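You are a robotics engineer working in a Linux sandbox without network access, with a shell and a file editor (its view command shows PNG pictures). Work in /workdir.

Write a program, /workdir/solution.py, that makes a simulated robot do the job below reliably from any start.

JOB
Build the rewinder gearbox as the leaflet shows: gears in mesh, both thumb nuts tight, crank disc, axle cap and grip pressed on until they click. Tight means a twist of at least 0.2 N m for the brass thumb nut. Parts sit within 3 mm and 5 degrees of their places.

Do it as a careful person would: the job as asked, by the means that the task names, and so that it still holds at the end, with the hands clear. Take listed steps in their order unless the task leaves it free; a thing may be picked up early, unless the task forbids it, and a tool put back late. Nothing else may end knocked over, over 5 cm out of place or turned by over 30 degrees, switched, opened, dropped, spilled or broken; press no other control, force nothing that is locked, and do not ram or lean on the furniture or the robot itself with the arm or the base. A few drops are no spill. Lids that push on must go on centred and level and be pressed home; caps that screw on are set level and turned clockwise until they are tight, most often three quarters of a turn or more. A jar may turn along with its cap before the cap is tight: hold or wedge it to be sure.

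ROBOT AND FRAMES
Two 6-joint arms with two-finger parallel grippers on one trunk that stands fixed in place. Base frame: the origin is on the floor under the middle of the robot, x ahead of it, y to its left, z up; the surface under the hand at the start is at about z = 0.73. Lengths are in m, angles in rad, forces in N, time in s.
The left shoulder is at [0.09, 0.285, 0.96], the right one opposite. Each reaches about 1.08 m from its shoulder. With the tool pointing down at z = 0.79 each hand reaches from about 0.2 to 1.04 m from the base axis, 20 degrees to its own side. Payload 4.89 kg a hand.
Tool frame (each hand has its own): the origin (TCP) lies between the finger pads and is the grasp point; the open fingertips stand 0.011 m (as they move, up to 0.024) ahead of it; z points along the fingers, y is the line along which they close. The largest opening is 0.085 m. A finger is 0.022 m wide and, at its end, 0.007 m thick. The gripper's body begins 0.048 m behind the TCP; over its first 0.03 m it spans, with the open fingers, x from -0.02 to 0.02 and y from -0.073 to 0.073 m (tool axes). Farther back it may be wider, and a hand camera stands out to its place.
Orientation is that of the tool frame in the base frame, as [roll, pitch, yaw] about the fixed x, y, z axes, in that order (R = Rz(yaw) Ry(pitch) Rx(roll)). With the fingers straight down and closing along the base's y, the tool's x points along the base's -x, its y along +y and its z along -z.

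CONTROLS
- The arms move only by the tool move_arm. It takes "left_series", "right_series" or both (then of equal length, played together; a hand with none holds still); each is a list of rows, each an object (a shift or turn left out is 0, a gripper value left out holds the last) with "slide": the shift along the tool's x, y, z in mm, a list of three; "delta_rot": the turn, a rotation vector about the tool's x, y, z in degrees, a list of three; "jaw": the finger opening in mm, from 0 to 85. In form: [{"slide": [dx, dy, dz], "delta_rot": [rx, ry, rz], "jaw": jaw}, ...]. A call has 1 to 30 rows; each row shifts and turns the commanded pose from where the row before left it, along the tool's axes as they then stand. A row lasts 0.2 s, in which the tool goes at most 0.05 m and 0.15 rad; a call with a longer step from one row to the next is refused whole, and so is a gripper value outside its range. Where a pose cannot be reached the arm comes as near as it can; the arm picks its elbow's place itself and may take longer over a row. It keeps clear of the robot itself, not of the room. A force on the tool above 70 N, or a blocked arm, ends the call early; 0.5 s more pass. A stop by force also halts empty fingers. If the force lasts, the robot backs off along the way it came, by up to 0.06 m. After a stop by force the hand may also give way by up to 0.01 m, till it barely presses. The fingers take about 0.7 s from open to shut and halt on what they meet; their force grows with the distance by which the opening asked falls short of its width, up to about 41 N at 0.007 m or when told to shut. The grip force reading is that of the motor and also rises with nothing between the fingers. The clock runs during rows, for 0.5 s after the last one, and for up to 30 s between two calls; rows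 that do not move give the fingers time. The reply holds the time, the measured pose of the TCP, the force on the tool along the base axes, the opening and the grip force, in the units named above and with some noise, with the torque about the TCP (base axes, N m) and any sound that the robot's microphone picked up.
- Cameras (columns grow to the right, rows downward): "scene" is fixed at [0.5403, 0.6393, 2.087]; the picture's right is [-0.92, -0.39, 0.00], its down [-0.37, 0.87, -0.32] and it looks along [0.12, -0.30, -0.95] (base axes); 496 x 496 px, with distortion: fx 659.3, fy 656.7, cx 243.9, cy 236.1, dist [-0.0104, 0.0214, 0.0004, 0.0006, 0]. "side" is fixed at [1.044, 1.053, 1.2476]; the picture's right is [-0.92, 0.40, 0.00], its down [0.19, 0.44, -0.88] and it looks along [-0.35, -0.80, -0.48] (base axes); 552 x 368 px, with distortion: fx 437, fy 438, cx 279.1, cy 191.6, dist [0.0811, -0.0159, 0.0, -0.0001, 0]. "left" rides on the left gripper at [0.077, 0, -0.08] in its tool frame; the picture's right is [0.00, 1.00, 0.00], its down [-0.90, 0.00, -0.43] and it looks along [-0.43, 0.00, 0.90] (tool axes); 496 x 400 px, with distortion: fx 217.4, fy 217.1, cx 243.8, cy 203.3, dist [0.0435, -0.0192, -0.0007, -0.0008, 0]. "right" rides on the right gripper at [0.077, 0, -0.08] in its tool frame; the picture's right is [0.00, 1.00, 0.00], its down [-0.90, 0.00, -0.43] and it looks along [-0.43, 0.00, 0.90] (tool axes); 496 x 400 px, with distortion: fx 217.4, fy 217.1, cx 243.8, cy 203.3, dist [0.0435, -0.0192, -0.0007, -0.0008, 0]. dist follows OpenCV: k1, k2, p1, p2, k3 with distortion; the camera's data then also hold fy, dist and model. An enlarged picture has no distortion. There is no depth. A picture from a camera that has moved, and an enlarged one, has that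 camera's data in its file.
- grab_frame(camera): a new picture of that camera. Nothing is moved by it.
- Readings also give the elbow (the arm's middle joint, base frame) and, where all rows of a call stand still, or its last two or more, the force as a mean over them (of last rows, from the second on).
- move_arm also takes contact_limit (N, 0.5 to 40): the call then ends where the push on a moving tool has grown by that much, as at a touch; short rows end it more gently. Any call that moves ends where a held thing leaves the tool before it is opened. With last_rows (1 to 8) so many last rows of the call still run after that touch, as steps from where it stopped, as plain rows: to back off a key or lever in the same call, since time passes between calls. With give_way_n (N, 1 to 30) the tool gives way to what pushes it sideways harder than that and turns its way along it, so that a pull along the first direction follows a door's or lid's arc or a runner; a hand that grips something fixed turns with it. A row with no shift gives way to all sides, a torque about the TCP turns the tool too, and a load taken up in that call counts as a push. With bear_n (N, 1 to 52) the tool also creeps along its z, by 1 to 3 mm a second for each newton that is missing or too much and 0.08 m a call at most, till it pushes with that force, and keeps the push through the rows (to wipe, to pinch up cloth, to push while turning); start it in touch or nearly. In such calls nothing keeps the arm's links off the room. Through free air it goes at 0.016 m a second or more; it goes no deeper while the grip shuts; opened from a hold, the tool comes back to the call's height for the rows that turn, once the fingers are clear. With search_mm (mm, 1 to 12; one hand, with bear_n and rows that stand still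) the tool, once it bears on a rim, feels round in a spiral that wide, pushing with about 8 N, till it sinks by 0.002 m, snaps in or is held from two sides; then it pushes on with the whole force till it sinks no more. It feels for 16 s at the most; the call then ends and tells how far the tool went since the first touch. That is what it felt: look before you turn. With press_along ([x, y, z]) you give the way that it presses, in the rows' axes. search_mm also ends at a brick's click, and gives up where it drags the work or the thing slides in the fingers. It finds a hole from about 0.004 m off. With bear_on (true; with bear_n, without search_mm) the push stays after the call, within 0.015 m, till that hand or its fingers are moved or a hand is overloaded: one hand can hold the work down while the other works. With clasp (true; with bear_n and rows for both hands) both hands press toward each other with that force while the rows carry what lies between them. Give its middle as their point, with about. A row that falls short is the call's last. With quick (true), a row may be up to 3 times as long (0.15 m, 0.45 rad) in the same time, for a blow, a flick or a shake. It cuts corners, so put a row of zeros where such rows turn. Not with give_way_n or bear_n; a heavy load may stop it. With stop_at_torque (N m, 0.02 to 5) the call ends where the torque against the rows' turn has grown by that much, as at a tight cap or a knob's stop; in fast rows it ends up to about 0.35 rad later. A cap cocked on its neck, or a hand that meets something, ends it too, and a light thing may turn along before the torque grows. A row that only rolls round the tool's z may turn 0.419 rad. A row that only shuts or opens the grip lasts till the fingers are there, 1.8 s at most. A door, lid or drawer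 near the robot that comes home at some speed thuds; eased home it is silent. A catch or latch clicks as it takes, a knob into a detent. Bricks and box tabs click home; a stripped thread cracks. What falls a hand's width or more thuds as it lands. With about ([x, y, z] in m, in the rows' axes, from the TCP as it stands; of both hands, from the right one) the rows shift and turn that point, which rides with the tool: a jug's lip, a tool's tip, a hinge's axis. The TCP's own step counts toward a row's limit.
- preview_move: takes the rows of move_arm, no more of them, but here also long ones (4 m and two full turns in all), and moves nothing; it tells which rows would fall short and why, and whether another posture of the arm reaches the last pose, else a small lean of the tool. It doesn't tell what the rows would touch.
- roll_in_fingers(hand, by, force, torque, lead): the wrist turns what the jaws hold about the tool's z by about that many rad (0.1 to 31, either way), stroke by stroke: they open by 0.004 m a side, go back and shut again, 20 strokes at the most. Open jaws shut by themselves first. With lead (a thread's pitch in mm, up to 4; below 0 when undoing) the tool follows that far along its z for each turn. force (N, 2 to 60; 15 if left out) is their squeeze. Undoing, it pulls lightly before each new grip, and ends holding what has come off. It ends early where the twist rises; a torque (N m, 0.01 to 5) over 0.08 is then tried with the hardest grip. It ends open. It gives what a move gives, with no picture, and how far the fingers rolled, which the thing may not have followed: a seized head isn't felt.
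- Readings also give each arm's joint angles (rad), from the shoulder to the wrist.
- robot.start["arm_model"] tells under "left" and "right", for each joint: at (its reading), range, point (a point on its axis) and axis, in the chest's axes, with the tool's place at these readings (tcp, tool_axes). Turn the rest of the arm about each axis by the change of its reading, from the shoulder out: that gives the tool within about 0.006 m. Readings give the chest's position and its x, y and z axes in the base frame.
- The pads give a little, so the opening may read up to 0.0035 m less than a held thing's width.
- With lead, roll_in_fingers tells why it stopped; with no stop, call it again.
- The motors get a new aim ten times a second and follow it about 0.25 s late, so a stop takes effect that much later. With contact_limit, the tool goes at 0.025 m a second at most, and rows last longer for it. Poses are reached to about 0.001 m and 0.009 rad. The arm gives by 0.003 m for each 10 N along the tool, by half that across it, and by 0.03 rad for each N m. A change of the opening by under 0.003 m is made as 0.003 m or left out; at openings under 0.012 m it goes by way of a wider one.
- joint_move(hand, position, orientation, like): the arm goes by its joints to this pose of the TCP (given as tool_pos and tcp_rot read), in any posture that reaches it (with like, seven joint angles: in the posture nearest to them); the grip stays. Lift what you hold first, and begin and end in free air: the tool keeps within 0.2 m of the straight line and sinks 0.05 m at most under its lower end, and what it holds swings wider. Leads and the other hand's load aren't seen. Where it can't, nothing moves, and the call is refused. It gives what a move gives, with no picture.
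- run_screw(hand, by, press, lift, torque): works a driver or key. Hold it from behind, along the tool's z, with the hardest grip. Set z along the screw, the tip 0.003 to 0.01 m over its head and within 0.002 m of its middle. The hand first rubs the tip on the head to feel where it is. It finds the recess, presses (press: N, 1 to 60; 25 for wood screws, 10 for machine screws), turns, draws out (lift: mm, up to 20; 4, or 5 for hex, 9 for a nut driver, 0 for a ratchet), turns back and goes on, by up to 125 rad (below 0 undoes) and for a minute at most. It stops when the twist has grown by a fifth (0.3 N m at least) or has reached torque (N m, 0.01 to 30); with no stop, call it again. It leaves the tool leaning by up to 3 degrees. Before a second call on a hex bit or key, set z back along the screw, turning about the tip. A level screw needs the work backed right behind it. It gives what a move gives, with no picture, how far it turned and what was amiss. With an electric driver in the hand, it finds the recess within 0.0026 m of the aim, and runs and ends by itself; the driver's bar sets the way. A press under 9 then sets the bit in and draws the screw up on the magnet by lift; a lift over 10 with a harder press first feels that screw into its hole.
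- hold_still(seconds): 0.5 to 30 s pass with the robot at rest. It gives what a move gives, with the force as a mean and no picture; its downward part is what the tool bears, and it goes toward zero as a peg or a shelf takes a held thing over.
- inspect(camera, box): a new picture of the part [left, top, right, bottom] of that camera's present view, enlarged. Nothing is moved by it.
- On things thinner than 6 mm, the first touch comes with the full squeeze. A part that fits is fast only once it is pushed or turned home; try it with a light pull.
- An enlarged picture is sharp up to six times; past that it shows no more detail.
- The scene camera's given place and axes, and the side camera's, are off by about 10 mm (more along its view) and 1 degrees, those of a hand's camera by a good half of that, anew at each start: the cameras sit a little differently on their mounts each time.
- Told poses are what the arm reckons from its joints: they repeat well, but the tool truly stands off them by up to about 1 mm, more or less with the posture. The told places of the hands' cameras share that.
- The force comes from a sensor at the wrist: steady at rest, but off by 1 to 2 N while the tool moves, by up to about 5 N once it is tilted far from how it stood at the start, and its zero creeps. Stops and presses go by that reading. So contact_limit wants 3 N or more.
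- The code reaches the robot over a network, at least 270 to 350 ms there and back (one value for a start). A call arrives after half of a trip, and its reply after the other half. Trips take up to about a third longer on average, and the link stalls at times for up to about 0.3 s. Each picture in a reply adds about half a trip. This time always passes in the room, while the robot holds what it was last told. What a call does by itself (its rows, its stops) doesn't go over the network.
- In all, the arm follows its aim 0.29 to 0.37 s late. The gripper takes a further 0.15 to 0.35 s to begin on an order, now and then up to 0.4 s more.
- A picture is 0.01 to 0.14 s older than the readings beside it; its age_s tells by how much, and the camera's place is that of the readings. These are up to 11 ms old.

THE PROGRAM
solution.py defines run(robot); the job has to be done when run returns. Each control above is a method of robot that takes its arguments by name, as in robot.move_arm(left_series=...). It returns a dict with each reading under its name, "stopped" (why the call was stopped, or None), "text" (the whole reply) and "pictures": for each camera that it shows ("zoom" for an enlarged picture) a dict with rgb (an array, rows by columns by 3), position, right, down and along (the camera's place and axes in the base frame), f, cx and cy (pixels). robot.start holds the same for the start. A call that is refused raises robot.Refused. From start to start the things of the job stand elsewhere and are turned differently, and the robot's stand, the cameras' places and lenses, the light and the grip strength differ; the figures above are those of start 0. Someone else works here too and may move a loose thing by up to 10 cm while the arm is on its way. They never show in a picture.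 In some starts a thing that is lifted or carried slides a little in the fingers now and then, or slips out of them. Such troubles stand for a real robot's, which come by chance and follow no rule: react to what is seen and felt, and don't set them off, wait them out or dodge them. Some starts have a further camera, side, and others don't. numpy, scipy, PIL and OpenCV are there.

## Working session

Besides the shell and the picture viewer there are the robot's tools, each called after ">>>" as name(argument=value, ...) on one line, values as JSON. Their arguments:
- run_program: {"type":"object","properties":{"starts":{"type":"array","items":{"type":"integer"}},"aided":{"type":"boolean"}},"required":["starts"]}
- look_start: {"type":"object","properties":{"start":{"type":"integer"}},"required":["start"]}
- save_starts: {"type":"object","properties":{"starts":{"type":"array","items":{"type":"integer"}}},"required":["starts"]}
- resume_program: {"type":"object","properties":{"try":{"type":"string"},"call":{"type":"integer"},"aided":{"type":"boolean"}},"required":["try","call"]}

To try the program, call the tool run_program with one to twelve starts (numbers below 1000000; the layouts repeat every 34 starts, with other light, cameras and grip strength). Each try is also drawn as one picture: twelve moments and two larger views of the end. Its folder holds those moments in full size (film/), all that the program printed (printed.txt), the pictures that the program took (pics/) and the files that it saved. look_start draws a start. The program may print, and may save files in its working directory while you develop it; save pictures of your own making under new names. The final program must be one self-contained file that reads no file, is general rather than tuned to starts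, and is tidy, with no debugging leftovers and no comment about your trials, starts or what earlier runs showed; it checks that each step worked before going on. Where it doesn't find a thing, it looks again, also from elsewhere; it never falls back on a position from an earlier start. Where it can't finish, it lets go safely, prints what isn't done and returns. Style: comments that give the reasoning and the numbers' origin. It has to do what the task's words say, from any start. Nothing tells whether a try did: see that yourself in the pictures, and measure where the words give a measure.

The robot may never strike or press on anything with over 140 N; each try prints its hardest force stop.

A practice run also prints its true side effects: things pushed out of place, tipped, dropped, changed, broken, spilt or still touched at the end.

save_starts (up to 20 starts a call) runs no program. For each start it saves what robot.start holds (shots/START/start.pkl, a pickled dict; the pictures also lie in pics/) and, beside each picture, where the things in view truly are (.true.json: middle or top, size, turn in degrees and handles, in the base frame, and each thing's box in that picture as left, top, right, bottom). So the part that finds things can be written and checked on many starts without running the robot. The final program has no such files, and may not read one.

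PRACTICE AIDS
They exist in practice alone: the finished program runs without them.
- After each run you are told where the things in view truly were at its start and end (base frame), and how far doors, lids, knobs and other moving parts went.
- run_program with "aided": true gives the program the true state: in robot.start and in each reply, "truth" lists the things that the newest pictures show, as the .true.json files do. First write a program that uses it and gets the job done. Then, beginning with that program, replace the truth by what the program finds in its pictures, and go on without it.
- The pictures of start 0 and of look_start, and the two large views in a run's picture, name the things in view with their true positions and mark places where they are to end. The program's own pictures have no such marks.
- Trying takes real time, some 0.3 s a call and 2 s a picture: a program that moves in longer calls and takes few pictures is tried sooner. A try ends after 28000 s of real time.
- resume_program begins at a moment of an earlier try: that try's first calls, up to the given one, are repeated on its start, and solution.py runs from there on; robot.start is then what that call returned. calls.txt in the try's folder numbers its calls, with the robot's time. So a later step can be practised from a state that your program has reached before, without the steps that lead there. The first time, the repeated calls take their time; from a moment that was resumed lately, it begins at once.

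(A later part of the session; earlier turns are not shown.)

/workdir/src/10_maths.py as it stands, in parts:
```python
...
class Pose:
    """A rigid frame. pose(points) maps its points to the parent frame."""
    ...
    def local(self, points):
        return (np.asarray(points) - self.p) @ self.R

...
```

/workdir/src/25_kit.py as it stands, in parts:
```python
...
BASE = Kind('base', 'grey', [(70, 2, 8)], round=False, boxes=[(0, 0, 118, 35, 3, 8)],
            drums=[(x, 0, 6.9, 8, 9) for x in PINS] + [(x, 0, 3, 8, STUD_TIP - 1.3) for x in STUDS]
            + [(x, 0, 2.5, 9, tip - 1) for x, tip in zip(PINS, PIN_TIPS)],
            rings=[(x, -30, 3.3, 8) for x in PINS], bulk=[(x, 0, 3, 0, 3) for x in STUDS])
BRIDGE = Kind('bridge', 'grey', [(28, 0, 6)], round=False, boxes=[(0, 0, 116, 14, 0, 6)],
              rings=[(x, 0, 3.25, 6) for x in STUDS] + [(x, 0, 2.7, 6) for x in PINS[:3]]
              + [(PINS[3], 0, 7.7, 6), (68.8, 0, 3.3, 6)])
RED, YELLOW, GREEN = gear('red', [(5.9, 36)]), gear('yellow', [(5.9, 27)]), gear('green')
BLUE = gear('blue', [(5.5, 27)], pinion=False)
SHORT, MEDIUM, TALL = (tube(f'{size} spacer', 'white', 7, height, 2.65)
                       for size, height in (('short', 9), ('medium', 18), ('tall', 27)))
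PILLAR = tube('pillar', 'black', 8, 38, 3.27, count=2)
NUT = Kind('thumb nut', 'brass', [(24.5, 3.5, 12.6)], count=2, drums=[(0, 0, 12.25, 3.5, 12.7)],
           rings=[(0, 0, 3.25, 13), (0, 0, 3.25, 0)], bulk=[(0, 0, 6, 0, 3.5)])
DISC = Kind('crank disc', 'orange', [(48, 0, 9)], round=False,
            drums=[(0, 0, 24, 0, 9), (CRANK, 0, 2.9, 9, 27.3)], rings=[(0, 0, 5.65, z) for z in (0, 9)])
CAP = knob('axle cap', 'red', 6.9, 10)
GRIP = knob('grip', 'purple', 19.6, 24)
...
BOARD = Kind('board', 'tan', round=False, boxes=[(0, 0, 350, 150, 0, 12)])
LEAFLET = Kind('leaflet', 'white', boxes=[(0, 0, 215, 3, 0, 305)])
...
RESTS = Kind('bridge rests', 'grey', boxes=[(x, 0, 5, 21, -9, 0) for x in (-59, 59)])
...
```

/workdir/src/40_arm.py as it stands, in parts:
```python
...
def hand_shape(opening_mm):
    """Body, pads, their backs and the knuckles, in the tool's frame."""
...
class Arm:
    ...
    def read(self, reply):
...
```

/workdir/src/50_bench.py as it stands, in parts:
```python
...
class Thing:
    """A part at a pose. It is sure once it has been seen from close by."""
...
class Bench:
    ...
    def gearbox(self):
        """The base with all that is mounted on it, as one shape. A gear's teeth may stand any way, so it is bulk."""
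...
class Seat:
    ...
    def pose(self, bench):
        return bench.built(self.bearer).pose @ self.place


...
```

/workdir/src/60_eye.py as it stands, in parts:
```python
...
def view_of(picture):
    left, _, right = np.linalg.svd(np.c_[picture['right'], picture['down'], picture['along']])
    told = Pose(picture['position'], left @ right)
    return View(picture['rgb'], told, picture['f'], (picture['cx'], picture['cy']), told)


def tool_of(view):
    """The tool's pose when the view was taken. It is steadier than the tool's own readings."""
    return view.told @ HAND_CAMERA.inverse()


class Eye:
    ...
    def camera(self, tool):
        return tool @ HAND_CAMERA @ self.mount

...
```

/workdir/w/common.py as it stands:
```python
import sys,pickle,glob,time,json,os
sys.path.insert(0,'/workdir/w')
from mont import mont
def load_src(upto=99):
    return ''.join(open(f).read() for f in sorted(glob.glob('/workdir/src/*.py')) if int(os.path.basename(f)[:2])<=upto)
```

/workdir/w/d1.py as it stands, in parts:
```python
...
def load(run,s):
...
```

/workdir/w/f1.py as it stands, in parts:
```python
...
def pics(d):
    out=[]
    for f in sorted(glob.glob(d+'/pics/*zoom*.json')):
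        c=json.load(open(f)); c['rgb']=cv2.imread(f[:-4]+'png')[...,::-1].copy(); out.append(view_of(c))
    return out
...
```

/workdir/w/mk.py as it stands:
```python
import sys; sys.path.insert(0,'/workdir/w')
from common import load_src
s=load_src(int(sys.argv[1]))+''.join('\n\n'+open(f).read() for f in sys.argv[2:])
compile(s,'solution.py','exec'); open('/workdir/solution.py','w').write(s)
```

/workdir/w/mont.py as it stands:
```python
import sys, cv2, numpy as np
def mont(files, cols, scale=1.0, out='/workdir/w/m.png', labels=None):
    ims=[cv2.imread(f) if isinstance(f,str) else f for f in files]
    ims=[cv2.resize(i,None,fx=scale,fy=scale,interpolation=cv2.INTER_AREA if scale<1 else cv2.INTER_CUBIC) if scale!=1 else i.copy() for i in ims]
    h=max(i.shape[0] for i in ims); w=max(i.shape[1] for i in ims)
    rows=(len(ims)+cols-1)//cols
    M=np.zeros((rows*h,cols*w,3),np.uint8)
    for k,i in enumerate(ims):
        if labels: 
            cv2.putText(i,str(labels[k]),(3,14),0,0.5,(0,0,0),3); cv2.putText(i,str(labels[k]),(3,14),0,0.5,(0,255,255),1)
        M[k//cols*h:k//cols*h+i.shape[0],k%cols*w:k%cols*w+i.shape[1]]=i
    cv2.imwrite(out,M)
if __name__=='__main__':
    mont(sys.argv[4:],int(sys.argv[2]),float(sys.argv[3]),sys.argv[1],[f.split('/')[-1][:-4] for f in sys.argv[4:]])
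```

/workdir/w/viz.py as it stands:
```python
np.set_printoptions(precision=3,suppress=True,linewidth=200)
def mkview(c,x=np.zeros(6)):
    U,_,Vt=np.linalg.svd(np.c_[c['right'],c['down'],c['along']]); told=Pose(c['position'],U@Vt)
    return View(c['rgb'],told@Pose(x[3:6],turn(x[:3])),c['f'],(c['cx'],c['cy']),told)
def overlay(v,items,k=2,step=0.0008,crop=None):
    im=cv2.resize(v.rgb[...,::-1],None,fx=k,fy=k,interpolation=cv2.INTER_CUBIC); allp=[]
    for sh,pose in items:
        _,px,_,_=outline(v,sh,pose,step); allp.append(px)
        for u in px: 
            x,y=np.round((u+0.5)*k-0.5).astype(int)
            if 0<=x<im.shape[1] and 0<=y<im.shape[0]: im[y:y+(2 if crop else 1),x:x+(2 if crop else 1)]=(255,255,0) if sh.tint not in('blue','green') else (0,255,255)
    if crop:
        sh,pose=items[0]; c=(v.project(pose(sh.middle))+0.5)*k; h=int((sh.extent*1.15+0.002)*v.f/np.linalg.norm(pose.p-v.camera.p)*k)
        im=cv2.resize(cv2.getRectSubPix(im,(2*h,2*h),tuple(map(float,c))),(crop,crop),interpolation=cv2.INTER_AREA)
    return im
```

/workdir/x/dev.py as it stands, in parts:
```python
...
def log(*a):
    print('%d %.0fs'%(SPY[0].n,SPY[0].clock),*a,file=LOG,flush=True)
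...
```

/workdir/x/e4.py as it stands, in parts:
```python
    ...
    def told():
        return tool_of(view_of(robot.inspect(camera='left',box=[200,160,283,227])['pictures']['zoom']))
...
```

```bash
cd /workdir && grep -v "  load\|NEGATIVE" runs/025_start1/log.txt | sed -n '16,100p' | cut -c1-200
```

```text
80 140s   base True 0.71 2 [-0.01 -0.24 -0.02] [-0.02  0.02 -0.08]
81 140s seat red gear False 0.03/0.00 [ 0.   -0.01 40.02] tilt 0.0
85 144s   base True 0.70 3 [0.19 0.34 0.13] [0.02 0.01 0.08]
87 155s   feel 40.1 left 0.0 dF [-0.1  0.4  0.2]
89 160s    ~ move_arm {} stopped in row 8 (left hand): the held thing left the tool; the commanded pose is now the measured one []
89 160s TROUBLE in bring_base_near stopped in row 8 (left hand): the held thing left the tool; the commanded pose is now the measured one
92 168s   feel 70.9 left 0.0 dF [ 0.1  0.1 -0.3]
92 168s recovered, load False
97 172s   base True 0.77 3 [ 9.83 -5.16 -0.14] [0.02 0.07 4.56]
103 178s   base True 0.64 3 [-0.01 -0.24 -0.38] [-0.12  0.    0.04]
104 178s seat red gear False 0.02/0.00 [ 0.01  0.   -0.48] tilt 0.0
108 182s   base True 0.80 3 [ 0.45  0.57 -0.69] [ 0.03  0.01 -0.08]
108 182s TROUBLE in travel no clear way
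110 188s recovered, load False
114 190s   base True 0.77 3 [-0.4  -0.23  1.09] [-0.01  0.06  0.02]
119 194s   base True 0.71 3 [-0.3   0.09 -0.16] [0.1  0.06 0.03]
120 194s seat red gear False 0.02/0.00 [ 0.01 -0.   -0.71] tilt 0.0
124 198s   base True 0.80 3 [ 0.27  0.03 -0.71] [ 0.06 -0.02  0.  ]
124 198s TROUBLE in travel no clear way
126 204s recovered, load False
130 207s   base True 0.77 3 [-0.04 -0.25  0.77] [-0.    0.06  0.01]
135 211s   base True 0.71 3 [-0.08  0.12 -0.1 ] [ 0.1   0.07 -0.05]
136 211s seat red gear False 0.03/0.00 [ 0.02 -0.02  0.03] tilt 0.1
140 215s   base True 0.78 3 [ 0.04  0.21 -0.71] [ 0.04 -0.01  0.04]
142 227s   feel 40.0 left 0.0 dF [ 0.3 -0.1  1.4]
146 239s   feel 72.3 left 0.0 dF [ 0.2  0.3 -0.6]
150 240s   base True 0.78 3 [-0.94  0.75 -0.39] [ 0.07 -0.02  0.02]
150 240s base near [-28.48  -3.78  -1.1 ]
154 247s examine bridge sure 0.87/0.71 [815.31 153.26 752.86] tilt 6 low 18.3
158 253s examine medium spacer sure 0.90/0.42 [791.58 264.12 738.  ] tilt 0 low -1.0
162 268s examine blue gear sure 0.63/0.96 [870.33 336.91 742.81] tilt 0 low -0.7
166 276s examine thumb nut sure 0.76/0.89 [736.68 226.96 736.03] tilt 0 low -0.3
170 285s examine tall spacer sure 0.83/0.33 [926.78 320.21 754.76] tilt 0 low 11.3
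174 299s examine red gear sure 0.61/0.97 [1015.85  384.76  759.23] tilt 0 low 11.2
178 309s examine green gear sure 0.57/0.94 [1101.25  323.28  749.83] tilt 0 low 11.3
182 320s examine yellow gear sure 0.65/0.95 [1067.27  107.2   755.09] tilt 0 low 11.6
186 331s examine short spacer sure 0.85/0.48 [751.85 -29.04 745.74] tilt 0 low 11.2
190 347s examine crank disc sure 0.75/0.98 [637.87  36.75 754.89] tilt 0 low 11.2
194 359s examine axle cap sure 0.78/0.84 [590.96 -80.69 748.73] tilt 0 low 12.2
200 377s examine thumb nut sure 0.73/0.94 [ 702.11 -205.92  747.73] tilt 0 low 11.4
204 386s examine grip sure 0.66/0.86 [803.39 -96.33 747.51] tilt 90 low 11.0
208 395s examine pillar sure 0.70/0.63 [ 851.72 -144.92  760.17] tilt 0 low 11.2
212 401s examine pillar sure 0.72/0.64 [ 798.07 -231.21  747.85] tilt 0 low -1.2
215 415s   feel 39.8 left 0.0 dF [-0.1 -0.4  0. ]
217 418s pick red gear True 0.64 shift [0.04 0.02 0.27] tilt 23 lean 22 w 11.8/11.9 [11.55  0.   41.06]
220 430s   feel 26.5 left 3.7 dF [-0.4  0.1  0.1]
222 434s set down [705.31 -98.56 758.89] tilt 0
226 438s examine red gear sure 0.59/0.95 [706.   -97.59 759.22] tilt 0 low 11.2
229 454s   feel 40.0 left 0.0 dF [-0.3  0.1  0.6]
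231 458s pick red gear True 0.67 shift [ 0.05 -0.26  0.18] tilt 0 lean 0 w 11.8/11.9 [-0.45  0.   44.88]
236 466s   base True 0.82 3 [ 0.16 -0.17 -0.05] [ 0.06  0.03 -0.05]
243 480s   feel 51.5 left 0.0 dF [-0.9  0.7  3.8]
243 480s lower red gear -0.5
245 485s   feel 50.4 left 0.0 dF [-0.1 -0.2 -0.8]
248 487s   base True 0.54 2 [ 0.25  0.73 -0.47] [-0.08 -0.01  0.  ]
249 487s seat red gear True 0.59/0.98 [-0.16  0.15  0.51] tilt 0.7
249 487s === STEP 1 short spacer state249
252 492s   base True 0.71 2 [-0.02 -0.07 -0.12] [-0.09 -0.03 -0.03]
257 497s   base True 0.58 3 [ 0.11 -0.87  0.86] [0.02 0.1  0.2 ]
258 497s seat short spacer False 0.37/0.00 [-0.02 -0.03  1.45] tilt 0.1
261 509s   feel 39.9 left 0.0 dF [-0.4  0.   0.7]
263 513s pick short spacer True 0.87 shift [ 0.09 -0.02 -0.02] tilt 0 lean 0 w 14.0/13.6 [ 0.11  0.   27.36]
267 518s   base True 0.74 3 [-0.22  0.3   0.12] [ 0.06  0.04 -0.05]
274 531s   feel 45.5 left 0.0 dF [ 0.  -0.1  0.7]
274 531s lower short spacer 5.5
276 537s   feel 61.4 left 0.0 dF [-0.3 -0.3 -1.2]
279 540s   base True 0.63 2 [-0.08 -0.03 -0.53] [-0.08 -0.07  0.04]
280 540s seat short spacer True 0.86/0.48 [0.12 0.01 0.33] tilt 0.3
280 540s === STEP 2 yellow gear state280
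283 543s   base True 0.57 2 [ 0.13  0.63 -0.3 ] [-0.1   0.    0.04]
287 548s   base False 0.45 2 [ 0.36 -0.56  0.03] [ 0.01 -0.03  0.03]
291 552s   base False 0.32 3 [-27.66  -0.14  -0.31] [ 0.   -0.04 -0.39]
295 557s   base False 0.25 3 [-16.16   0.13  -0.14] [-0.01  0.02  0.1 ]
314 566s AFAR
318 585s   base False 0.20 3 [23.57 -2.85  0.03] [ 0.01 -0.    1.64]
322 590s   base False 0.07 3 [-0.02 -0.04 -0.01] [-0.   -0.    0.06]
322 590s TROUBLE in inspect_seat no place to look at the base from
324 596s recovered, load False
324 596s TROUBLE in inspect_seat no place to look at the yellow gear from
326 600s recovered, load False
326 600s TROUBLE in inspect_seat no place to look at the yellow gear from
328 604s recovered, load False
328 604s TROUBLE in inspect_seat no place to look at the yellow gear from
330 608s recovered, load False
330 608s TROUBLE in inspect_seat no place to look at the yellow gear from
```

```bash
cd /workdir/runs/025_start1/ov && python3 /workdir/w/mont.py /tmp/m.png 1 0.6 0279_base.jpg 0283_base.jpg 0287_base.jpg 0291_base.jpg 0154_ex.jpg; cd /workdir; for s in 4 25 21 28; do echo == $s; grep -n -m1 -B14 -A6 "TROUBLE" runs/025_start$s/log.txt | cut -c1-170 | grep -v "  load"; done
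```

```text
== 4
224-539 1074s NEGATIVE
225-542 1083s   feel 39.9 left 0.0 dF [ 0.1 -0.2 -0.5]
226-544 1086s pick thumb nut True 0.84 shift [-0.01 -0.31 -0.02] tilt 0 lean 0 w 24.5/24.9 [ 0.53  0.   27.32]
227-548 1090s   base True 0.50 3 [ 0.59  0.08 -0.97] [ 0.02 -0.09  0.07]
231-555 1100s   feel 15.5 left 12.3 dF [1.8 0.4 1. ]
232-556 1106s    ~ move_arm {'bear_n': 5, 'search_mm': 4} stopped in row 2 (left hand): it sank and bears again, or is held from two sides; the commanded pose is now the 
233-561 1109s   base False 0.36 3 [-3.66  0.02 -1.03] [ 0.04 -0.03 -0.11]
234-566 1117s   base False 0.29 3 [ 17.3  -12.35   0.02] [ 0.02 -0.   -0.01]
235-570 1123s   base False 0.23 3 [ 0.73 -0.05 -0.01] [-0.01 -0.    0.76]
236-589 1134s AFAR
237-594 1159s   base False 0.24 3 [41.46 -1.27 -0.02] [-0.01 -0.    0.01]
238:594 1159s TROUBLE in travel no clear way
239-596 1166s recovered, load True
240-596 1166s TROUBLE in travel no clear way
241-598 1170s recovered, load True
242-598 1170s TROUBLE in travel no clear way
243-600 1175s recovered, load True
244-600 1175s TROUBLE in travel no clear way
== 25
219-547 1144s   borne 0.39
220-551 1148s   base True 0.65 2 [0.5  0.37 0.19] [ 0.06 -0.04 -0.07]
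221-552 1148s seat thumb nut True 0.76/0.91 [-0.   -0.07  0.99] tilt 0.5
222-552 1148s === STEP 11 thumb nut state552
223-556 1152s   base True 0.72 3 [-0.87 -0.01 -0.19] [ 0.   -0.07 -0.24]
224-561 1156s   base False 0.51 3 [-1.58  0.08 -0.69] [ 0.05 -0.03 -0.26]
225-565 1161s   base False 0.44 3 [-2.85 -0.51 -1.12] [ 0.02 -0.   -0.13]
226-568 1166s   base True 0.64 2 [10.19 -0.57  0.72] [-0.05  0.03  0.06]
227-570 1171s seat thumb nut False 0.01/0.00 [-0.   -0.    2.99] tilt 0.0
228-570 1171s NEGATIVE
229-573 1180s   feel 39.9 left 0.0 dF [-0.2  0.   0.6]
230-575 1184s pick thumb nut True 0.78 shift [-0.11 -0.47 -0.03] tilt 0 lean 0 w 24.5/24.9 [-0.04  0.   27.18]
231-578 1188s   base False 0.17 2 [-21.2  -40.73  -0.01] [-0.    0.    1.67]
232-579 1193s recovered, load True
233:579 1193s TROUBLE in travel no clear way
234-580 1196s recovered, load True
235-580 1196s TROUBLE in travel no clear way
236-581 1200s recovered, load True
237-581 1200s TROUBLE in travel no clear way
238-582 1203s recovered, load True
239-582 1203s TROUBLE in travel no clear way
== 21
188-483 905s   base True 0.83 3 [-0.21 -0.12 -0.46] [0.   0.02 0.05]
192-490 916s   feel 29.5 left 7.8 dF [0.  0.  0.7]
193-492 920s   feel 9.3 left 7.9 dF [ 0.3 -0.1  1.3]
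194-494 924s   feel 8.0 left 6.5 dF [-1.2  2.   2.2]
195-496 927s   feel 8.0 left 7.2 dF [-0.1  0.4  0.7]
196-498 930s   feel 8.8 left 5.4 dF [-0.5 -0.7  0.3]
197-500 934s   feel 6.9 left 5.8 dF [0.3 0.7 0.1]
198-500 934s lower bridge 5.3
199-502 938s   feel 31.4 left 0.0 dF [-0.8  0.  -0.2]
200-506 940s   base True 0.59 3 [ 0.44 -0.02  0.64] [-0.04  0.04 -0.07]
201-507 940s seat bridge True 0.80/0.59 [-0.11 -0.15  3.1 ] tilt 1.5
202:507 940s TROUBLE in step the bridge is not on its seat
203-509 946s recovered, load False
204-513 948s   base True 0.75 3 [-0.01  0.08  0.12] [-0.01  0.05 -0.02]
205-514 948s seat bridge True 0.82/0.43 [-0.02  0.01  1.78] tilt 0.2
206-514 948s === STEP 10 thumb nut state514
207-518 952s   base True 0.65 3 [-0.43 -0.08 -0.46] [-0.02 -0.    0.11]
208-521 957s   base False 0.38 1 [-0.35  2.04  0.17] [-0.02  0.01 -0.55]
== 28
234-607 1237s   base True 0.61 3 [0.23 0.71 0.57] [ 0.05  0.01 -0.16]
238-614 1247s   feel 15.5 left 6.3 dF [0.2 0.6 0.8]
239-614 1247s lower thumb nut 5.8
240-615 1256s    ~ roll_in_fingers {'hand': 'left', 'by': 3.141592653589793, 'lead': 1.0, 'torque': 0.2} None ['fingers rolled: 3.142', 'strokes: 2']
241-617 1264s   feel 16.5 left 0.0 dF [ 0.3 -0.2 -0.2]
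242-621 1267s   base False 0.53 3 [ 0.53 -0.33  0.67] [ 0.01 -0.03 -0.03]
243-625 1272s   base False 0.31 3 [ 2.62  0.47 -0.41] [ 0.03  0.03 -0.  ]
244-629 1279s   base False 0.05 3 [ 6.92 -7.37  0.02] [ 0.  -0.   1.3]
245-648 1287s AFAR
246-652 1308s   base False 0.05 3 [3.11 4.15 0.04] [ 0.  -0.   2.7]
247-656 1313s   base False 0.06 3 [ 7.78 -9.07  0.01] [-0.   -0.   -1.58]
248:656 1313s TROUBLE in inspect_seat the base was not found
249-658 1319s recovered, load False
250-658 1319s TROUBLE in inspect_seat no place to look at the thumb nut from
251-660 1324s recovered, load False
252-660 1324s TROUBLE in inspect_seat no place to look at the thumb nut from
253-662 1328s recovered, load False
254-662 1328s TROUBLE in inspect_seat no place to look at the thumb nut from
```

View /tmp/m.png

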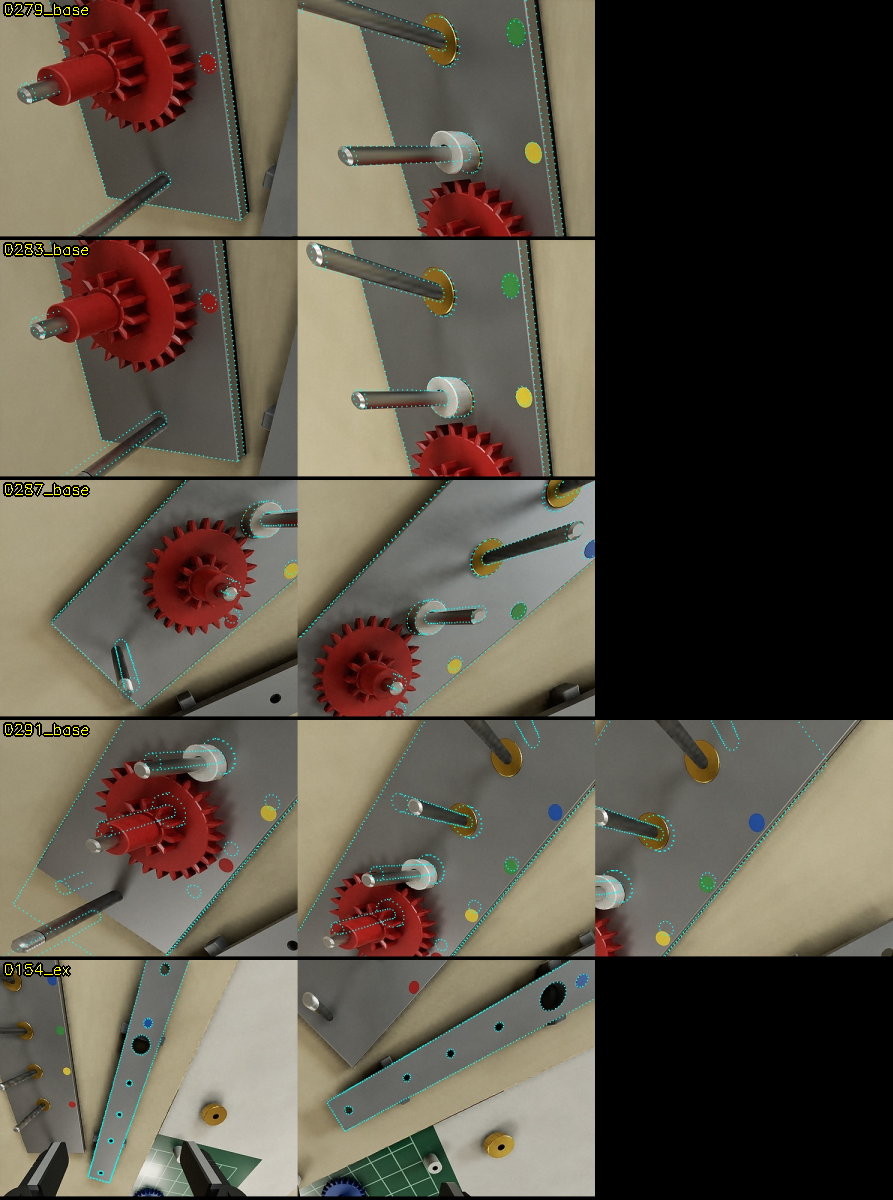

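```bash
cd /workdir/runs && python3 /workdir/w/mont.py /tmp/m.png 1 0.6 025_start28/ov/0621_base.jpg 025_start28/ov/0625_base.jpg 025_start25/ov/0561_base.jpg 025_start25/ov/0568_base.jpg 025_start4/ov/0548_base.jpg; cd ..; python3 - <<'EOF'
import pickle,glob,re,numpy as np
from scipy.spatial.transform import Rotation as R
np.set_printoptions(precision=1,suppress=True,linewidth=200)
for s in (0,1,4,21,25,28):
    fs=sorted(glob.glob(f'runs/025_start{s}/state*.pkl'),key=lambda f:int(re.findall(r'state(\d+)',f)[0]))
    S=[pickle.load(open(f,'rb')) for f in fs]
    print(s,'z',np.array([x['base'][0][2]*1e3-742 for x in S]),'mount',S[0]['mount'][0]*1e3,R.from_matrix(S[0]['mount'][1]).as_rotvec(degrees=True))
EOF
```

```text
0 z [-1.1 -1.  -0.  -0.2 -0.  -0.7  0.4  0.  -1.7 -0.2 -1.8] mount [-2.8 -2.5 -0.1] [-0.4 -0.3  0.2]
1 z [-1.2 -1.8 -1.5] mount [-0.1 -2.6 -3.1] [-0.1  0.1  0.3]
4 z [-0.9 -1.1 -0.8 -0.6  0.  -0.4 -0.4  0.3 -1.5 -0.2 -0.1 -0.2] mount [-6.4 -4.4  0.7] [ 0.2 -0.  -0.4]
21 z [-1.  -0.9 -1.1 -0.2 -0.3 -0.2 -0.   0.  -1.  -0.5  0.1] mount [-3.  -1.6  2. ] [-0.2  0.1 -0.2]
25 z [-1.3 -0.3 -0.4 -0.5 -1.1 -0.1 -0.2 -0.2 -1.8 -0.5 -0.2 -1. ] mount [-2.8  6.8  1.8] [ 0.6 -0.3 -0.1]
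28 z [-0.9 -0.2 -0.  -0.3 -1.3 -0.  -0.2 -0.1 -0.8 -0.1 -0.1 -0.2] mount [-1.   5.7 -8.6] [-0.2  0.4 -0. ]
```

View /tmp/m.png

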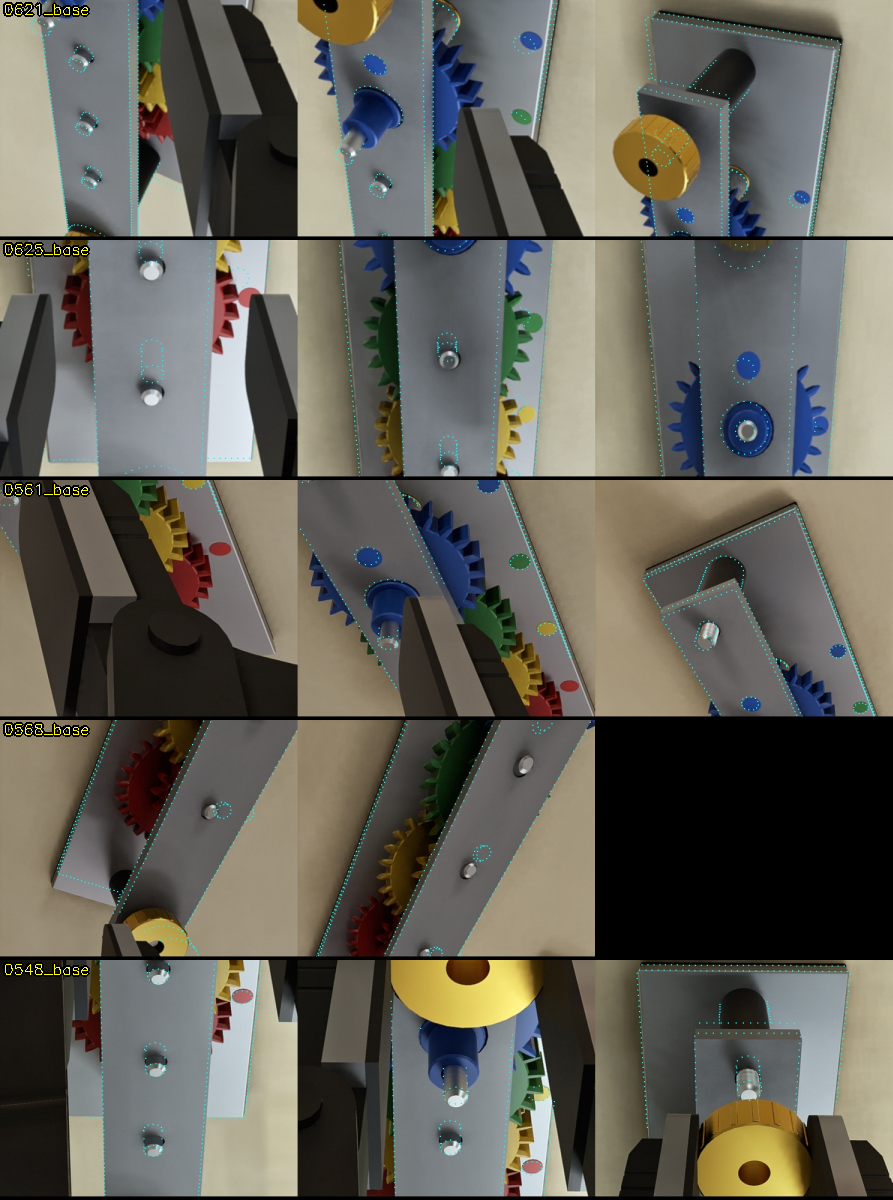

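```bash
cd /workdir && ls runs/025_start28/pics | tail -60 | head -8; cat w/d1.py | head -23; python3 - <<'EOF'
import json,glob,numpy as np
np.set_printoptions(precision=3,suppress=True,linewidth=200)
fs=sorted(glob.glob('/workdir/runs/025_start28/pics/*.json'))
print(len(fs),fs[-1]); print(json.load(open(fs[-1])))
EOF
sed -n 617,630p runs/025_start28/calls.txt
```

```text
673_zoom.json
673_zoom.png
675_zoom.json
675_zoom.png
676_zoom.json
676_zoom.png
677_zoom.json
677_zoom.png
from common import *
exec(load_src(70)); exec(open('w/viz.py').read())
KI=[BASE,RED,SHORT,YELLOW,MEDIUM,GREEN,TALL,BLUE,PILLAR,PILLAR,BRIDGE,NUT,NUT,DISC,CAP,GRIP]; BY={k.name:k for k in KI}
def load(run,s):
    log,board,base,mount=pickle.load(open(f'runs/{run}_start{s}/log.pkl','rb')); T=json.load(open(f'shots/{s%34}/pics/000_scene.true.json'))['things']
    b=Bench(Pose(*board),Pose(*base)); out=[]
    for name,pose,vs in log:
        th=Thing(BY[name],Pose(*pose)); views=[]
        for rgb,cam,f,c,told in vs:
            v=View(rgb,Pose(*cam),f,c,Pose(*told)); v.screens=[(hand_shape(85),tool_of(v)),(BOARD,b.board.pose),(BASE,b.base.pose)]; views.append(v)
        out.append((th,views))
    return b,T,out
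if __name__=='__main__':
  for a in sys.argv[1:]:
    run,s=a.split(':'); s=int(s); b,T,L=load(run,s); ims=[]; o=[]
    for th,views in L:
        t0=time.time(); k,f=identify(views,family(th.kind),th.middle,20*MM,(b.table-0.003,b.top+0.011),lambda k,p:b.gaps(p(k.skin)).min()>-0.0045)
        d=[np.linalg.norm(f.pose(k.middle)-t['centre']) for t in T]; j=int(np.argmin(d)); tl=angle_between(f.pose.axis,UP)/DEG
        tt=T[j]['tilt']; tt=min(tt,180-tt) if k.reversible else tt
        bad=KI[j] is not k or abs(tl-tt)>3 or (d[j]>0.002 and tt<3)
        o.append('%s%s %.2f/%.2f z%.1f %.0fs%s'%('!!' if bad else '',k.name[:4],f.share,f.colour,f.pose(k.corners)[:,2].min()*1e3-730,time.time()-t0,' d%.1f t%.0f/%d'%(d[j]*1e3,tl,tt) if bad or tt>2 else ''))
        ims+=[overlay(v,[(k,f.pose)],2,crop=200) for v in views]
    print(s,' | '.join(o),flush=True); mont(ims,8,1,f'w/id{s}.png')
358 /workdir/runs/025_start28/pics/709_zoom.json
{'position': [0.8237, 0.3149, 0.9626], 'right': [0.9965, -0.0837, -0.0011], 'down': [-0.0754, -0.9027, 0.4236], 'along': [-0.0363, -0.422, -0.9058], 'f': 983.8, 'cx': 820.1, 'cy': 505.5, 'age_s': 0.041}
617 1264.3 s move_arm
618 1266.6 s move_arm
619 1267.0 s inspect
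620 1267.5 s inspect
621 1268.1 s inspect
622 1272.3 s move_arm
623 1272.6 s inspect
624 1273.2 s inspect
625 1273.7 s inspect
626 1279.2 s move_arm
627 1279.6 s inspect
628 1280.1 s inspect
629 1280.7 s inspect
630 1285.8 s move_arm
```

```bash
cd /workdir && cat > w/g1.py <<'EOF'
from common import *
import re
exec(load_src(90)); exec(open('w/viz.py').read())
KINDS={k.name:k for k in (BASE,BRIDGE,RED,YELLOW,GREEN,BLUE,SHORT,MEDIUM,TALL,PILLAR,NUT,DISC,CAP,GRIP,BOARD,LEAFLET,RESTS)}
np.set_printoptions(precision=2,suppress=True,linewidth=200)
class Run:
    def __init__(s,name):
        s.d='/workdir/runs/'+name; calls=[l.split() for l in open(s.d+'/calls.txt') if l[0].isdigit()]
        ins=[int(c[0]) for c in calls if c[-1]=='inspect']; pics=sorted(glob.glob(s.d+'/pics/*_zoom.json'),key=lambda f:int(os.path.basename(f).split('_')[0]))
        s.pic=dict(zip(ins[::-1],pics[::-1])); s.states=sorted(int(re.findall(r'state(\d+)',f)[0]) for f in glob.glob(s.d+'/state*.pkl'))
        s.log=open(s.d+'/log.txt').read().split('\n')
    def state(s,n):
        S=pickle.load(open(s.d+'/state%d.pkl'%max([k for k in s.states if k<=n] or s.states[:1]),'rb')); th=lambda t:Thing(KINDS[t[0]],Pose(*t[1]),t[2]); b=Bench(Pose(*S['board']),Pose(*S['base']))
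        b.rests,b.loose,b.mounted=[[th(t) for t in S[k]] for k in('rests','loose','mounted')]; return b,Pose(*S['mount'])
    def view(s,n,mount,opening=40):
        j=json.load(open(s.pic[n])); j['rgb']=cv2.imread(s.pic[n][:-4]+'png')[...,::-1].copy(); v=view_of(j); v.camera=v.told@mount; v.screens=[(hand_shape(opening),tool_of(v))]; v.age=j['age_s']; return v
if __name__=='__main__':
    r=Run('025_start28'); b,m=r.state(623); print(len(r.pic)); ims=[]
    for n in (623,624,625):
        v=r.view(n,m,37); print(b.base.pose.local(v.camera.p)*1e3,b.base.pose.R.T@v.camera.axis,v.f,v.centre,v.age); ims.append(overlay(v,[(b.gearbox(),b.base.pose)],1))
    mont(ims,3,1,'/tmp/m.png')
EOF
cat w/viz.py; python3 w/g1.py
```

```text
np.set_printoptions(precision=3,suppress=True,linewidth=200)
def mkview(c,x=np.zeros(6)):
    U,_,Vt=np.linalg.svd(np.c_[c['right'],c['down'],c['along']]); told=Pose(c['position'],U@Vt)
    return View(c['rgb'],told@Pose(x[3:6],turn(x[:3])),c['f'],(c['cx'],c['cy']),told)
def overlay(v,items,k=2,step=0.0008,crop=None):
    im=cv2.resize(v.rgb[...,::-1],None,fx=k,fy=k,interpolation=cv2.INTER_CUBIC); allp=[]
    for sh,pose in items:
        _,px,_,_=outline(v,sh,pose,step); allp.append(px)
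        for u in px: 
            x,y=np.round((u+0.5)*k-0.5).astype(int)
            if 0<=x<im.shape[1] and 0<=y<im.shape[0]: im[y:y+(2 if crop else 1),x:x+(2 if crop else 1)]=(255,255,0) if sh.tint not in('blue','green') else (0,255,255)
    if crop:
        sh,pose=items[0]; c=(v.project(pose(sh.middle))+0.5)*k; h=int((sh.extent*1.15+0.002)*v.f/np.linalg.norm(pose.p-v.camera.p)*k)
        im=cv2.resize(cv2.getRectSubPix(im,(2*h,2*h),tuple(map(float,c))),(crop,crop),interpolation=cv2.INTER_AREA)
    return im
354
[ 55.7    1.92 186.38] [-0.43 -0.01 -0.9 ] 1154.6 [248.3 -10.6] 0.048
[ 55.64   1.85 186.48] [-0.43 -0.01 -0.9 ] 844.6 [249.8 343.1] 0.053
[ 55.64   1.85 186.48] [-0.43 -0.01 -0.9 ] 672.7 [251.2 615.8] 0.045
```

View /tmp/m.png

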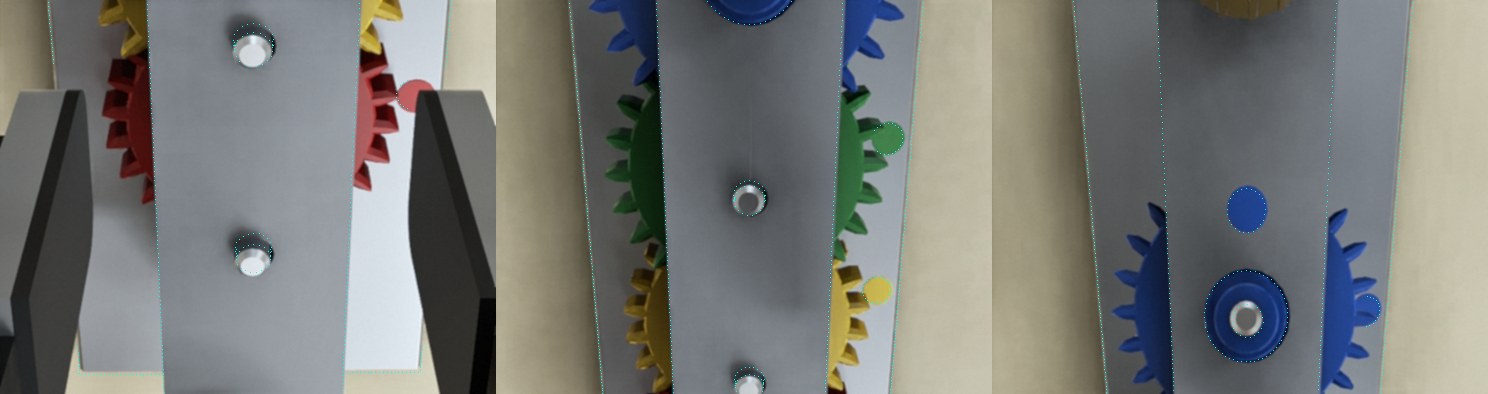

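```bash
cd /workdir && wc -l src/*.py x/*.py w/g1.py w/mk.py && cat src/10_maths.py src/20_shapes.py
```

```text
    84 src/10_maths.py
   126 src/20_shapes.py
    81 src/25_kit.py
   281 src/30_vision.py
   188 src/35_finding.py
   182 src/40_arm.py
   358 src/50_bench.py
    76 src/60_eye.py
   328 src/70_worker.py
   192 src/80_handler.py
   296 src/90_builder.py
    98 x/dev.py
    44 x/e1.py
    21 x/e2.py
    13 x/e3.py
    17 x/e4.py
    59 x/lib0.py
     5 x/p0.py
    14 x/p1.py
    13 x/r1.py
     2 x/r2.py
    21 w/g1.py
     4 w/mk.py
  2503 total
import copy
import functools
import itertools

import cv2
import numpy as np
from scipy.optimize import least_squares
from scipy.spatial.transform import Rotation

MM = 0.001
DEG = np.pi / 180
EX, EY, UP = np.eye(3)


# ---------------------------------------------------------------------------
# Geometry
# ---------------------------------------------------------------------------

def unit(v):
    return v / np.maximum(np.linalg.norm(v, axis=-1, keepdims=True), 1e-12)


def turn(vector):
    """Rotation matrix of a rotation vector."""
    return cv2.Rodrigues(np.asarray(vector, float))[0]


def turn_vector(matrix):
    return Rotation.from_matrix(matrix).as_rotvec()


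def angle_between(a, b):
    return float(np.arccos(np.clip(unit(a) @ unit(b), -1, 1)))


def swing(a, b):
    """The smallest rotation that takes direction a to direction b."""
    axis = np.cross(a, b)
    if np.linalg.norm(axis) < 1e-9:
        axis = np.cross(a, EX if abs(a[0]) < 0.9 else EY)
    return turn(unit(axis) * angle_between(a, b))


def wrap(angle):
    return (angle + np.pi) % (2 * np.pi) - np.pi


def level(angle):
    """Horizontal unit vector with this bearing."""
    return np.array([np.cos(angle), np.sin(angle), 0.0])


def bearing(v):
    return float(np.arctan2(v[1], v[0]))


class Pose:
    """A rigid frame. pose(points) maps its points to the parent frame."""

    def __init__(self, p=(0, 0, 0), R=np.eye(3)):
        self.p = np.array(p, float)
        self.R = np.array(R, float)

    def __call__(self, points):
        return np.asarray(points) @ self.R.T + self.p

    def __matmul__(self, other):
        return Pose(self(other.p), self.R @ other.R)

    def local(self, points):
        return (np.asarray(points) - self.p) @ self.R

    def inverse(self):
        return Pose(-self.R.T @ self.p, self.R.T)

    def shifted(self, by):
        return Pose(self.p + by, self.R)

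    def turned(self, rotation, about):
        return Pose(about + rotation @ (self.p - about), rotation @ self.R)

    @property
    def axis(self):
        return self.R[:, 2]


# ---------------------------------------------------------------------------
# Shapes: what the cameras look for and what the hand must keep clear of
# ---------------------------------------------------------------------------

class Shape:
    """A part made of upright drums and boxes, with the edges that show on it.

    All arguments are in mm, in the part's own frame (z = 0 at its foot).
    drums: (x, y, radius, z0, z1)      solids whose rims and sides are edges
    boxes: (x, y, half x, half y, z0, z1)
    rings: (x, y, radius, z)           further circles: bores and painted dots
    teeth: (count, root radius, tip radius, z0, z1) of a gear's wheel
    bulk:  drums that hide things but have no clean edges (pinions, domes)
    """

    def __init__(self, tint, drums=(), boxes=(), rings=(), teeth=None, bulk=()):
        self.tint = tint
        self.drums = np.array(drums, float).reshape(-1, 5) * MM
        self.boxes = np.array(boxes, float).reshape(-1, 6) * MM
        self.rings = np.array(rings, float).reshape(-1, 4) * MM
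        self.solids = np.vstack([self.drums, np.array(bulk, float).reshape(-1, 5) * MM])
        self.teeth = teeth
        if teeth:
            _, root, tip, z0, z1 = teeth
            self.solids = np.vstack([self.solids, np.array([0, 0, (root + tip) / 2, z0, z1]) * MM])
        self.hulls = [np.vstack([circle(x, y, r, z, 16)[0] for z in (z0, z1)])
                      for x, y, r, z0, z1 in self.solids]
        self.hulls += [np.array(list(itertools.product((x - a, x + a), (y - b, y + b), (z0, z1))))
                       for x, y, a, b, z0, z1 in self.boxes]
        self.corners = np.vstack(self.hulls)
        self.low, self.high = self.corners.min(axis=0) - 2.5 * MM, self.corners.max(axis=0) + 2.5 * MM
        self.height = self.corners[:, 2].max()
        self.middle = np.array([0, 0, self.height / 2])
        self.radius = teeth[2] * MM if teeth else np.hypot(*self.corners[:, :2].T).max()
        self.extent = np.hypot(self.radius, self.height / 2)
        self._creases = {}

    def creases(self, step, with_teeth):
        """Points and tangents of the edges that do not depend on the viewpoint."""
        if (step, with_teeth) not in self._creases:
            rims = [(x, y, r, z) for x, y, r, z0, z1 in self.drums for z in (z0, z1)]
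            found = [circle(x, y, r, z, max(12, int(2 * np.pi * r / step)))
                     for x, y, r, z in [*rims, *self.rings]]
            for x, y, a, b, z0, z1 in self.boxes:
                loop = [(x - a, y - b), (x + a, y - b), (x + a, y + b), (x - a, y + b)]
                for (c, d), z in itertools.product(zip(loop, loop[1:] + loop[:1]), (z0, z1)):
                    found.append(line((*c, z), (*d, z), step))
            if self.teeth and with_teeth:
                found += tooth_edges(*self.teeth)
            self._creases[step, with_teeth] = [np.vstack(a) for a in zip(*found)]
        return self._creases[step, with_teeth]

    def edges(self, eye, step, with_teeth=True):
        """Points and tangents of the edges that can be seen from eye."""
        found = [self.creases(step, with_teeth)]
        for x, y, r, z0, z1 in self.drums:
            away = np.hypot(eye[0] - x, eye[1] - y)
            if away > 1.3 * r:
                for side in (-1, 1):
                    at = r * level(bearing(eye - (x, y, 0)) + side * np.arccos(r / away))
                    found.append(line(at + (x, y, z0), at + (x, y, z1), step))
        points, tangents = (np.vstack(a) for a in zip(*found))
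        seen = ~self.hides(points, eye, -0.06 * MM)
        return points[seen], tangents[seen]

    def hides(self, points, eye, margin):
        """Which points have a solid, grown by margin, between them and eye."""
        ray = eye - points
        ray[np.abs(ray) < 1e-9] = 1e-9

        def slab(k, low, high):
            a = (low - margin - points[:, k, None]) / ray[:, k, None]
            b = (high + margin - points[:, k, None]) / ray[:, k, None]
            return np.minimum(a, b), np.maximum(a, b)

        def cut(*spans):
            enter = np.max([s[0] for s in spans], axis=0)
            leave = np.min([s[1] for s in spans], axis=0)
            return ((enter < leave) & (leave > 0) & (enter < 1)).any(axis=1)

        x, y, r, z0, z1 = self.solids.T
        dx, dy = points[:, :1] - x, points[:, 1:2] - y
        square = (ray[:, :2] ** 2).sum(axis=1, keepdims=True)
        nearest = -(dx * ray[:, :1] + dy * ray[:, 1:2]) / square
        half = np.sqrt(np.maximum(nearest ** 2 - (dx ** 2 + dy ** 2 - (r + margin) ** 2) / square, 0))
        hidden = cut((nearest - half, nearest + half), slab(2, z0, z1))
        x, y, a, b, z0, z1 = self.boxes.T
        return hidden | cut(slab(0, x - a, x + a), slab(1, y - b, y + b), slab(2, z0, z1))

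    def distance(self, points):
        """Signed distance of points (own frame) from the solids."""
        px, py, pz = (points[..., k, None] for k in range(3))
        x, y, r, z0, z1 = self.solids.T
        if self.teeth:
            r = np.append(r[:-1], self.radius)
        gaps = [[np.hypot(px - x, py - y) - r, np.maximum(z0 - pz, pz - z1)]]
        x, y, a, b, z0, z1 = self.boxes.T
        gaps.append([np.abs(px - x) - a, np.abs(py - y) - b, np.maximum(z0 - pz, pz - z1)])
        each = [np.linalg.norm(np.maximum(g, 0), axis=0) + np.minimum(np.max(g, axis=0), 0) for g in gaps]
        return np.concatenate(each, axis=-1).min(axis=-1)


def circle(x, y, r, z, count):
    a = np.arange(count) * 2 * np.pi / count
    return (np.c_[x + r * np.cos(a), y + r * np.sin(a), np.full(count, z)],
            np.c_[-np.sin(a), np.cos(a), np.zeros(count)])


def line(start, end, step):
    start, end = np.array(start, float), np.array(end, float)
    count = max(1, round(np.linalg.norm(end - start) / step))
    share = (np.arange(count)[:, None] + 0.5) / count
    return start + share * (end - start), np.tile(unit(end - start), (count, 1))


def tooth_edges(count, root, tip, z0, z1):
    """Flanks of a wheel's teeth on its two faces, and the root circle between them."""
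    outline = [((root + 0.5, 1.3), (root + 2.0, 1.3)), ((tip - 2.0, 1.15), (tip - 0.3, 0.45))]
    found = []
    for k, z in itertools.product(range(count), (z0, z1)):
        spin = turn(UP * 2 * np.pi * k / count) * MM
        for ((r0, w0), (r1, w1)), side in itertools.product(outline, (-1, 1)):
            found.append(line(spin @ (r0, side * w0, z), spin @ (r1, side * w1, z), 2 * MM))
    return found
```

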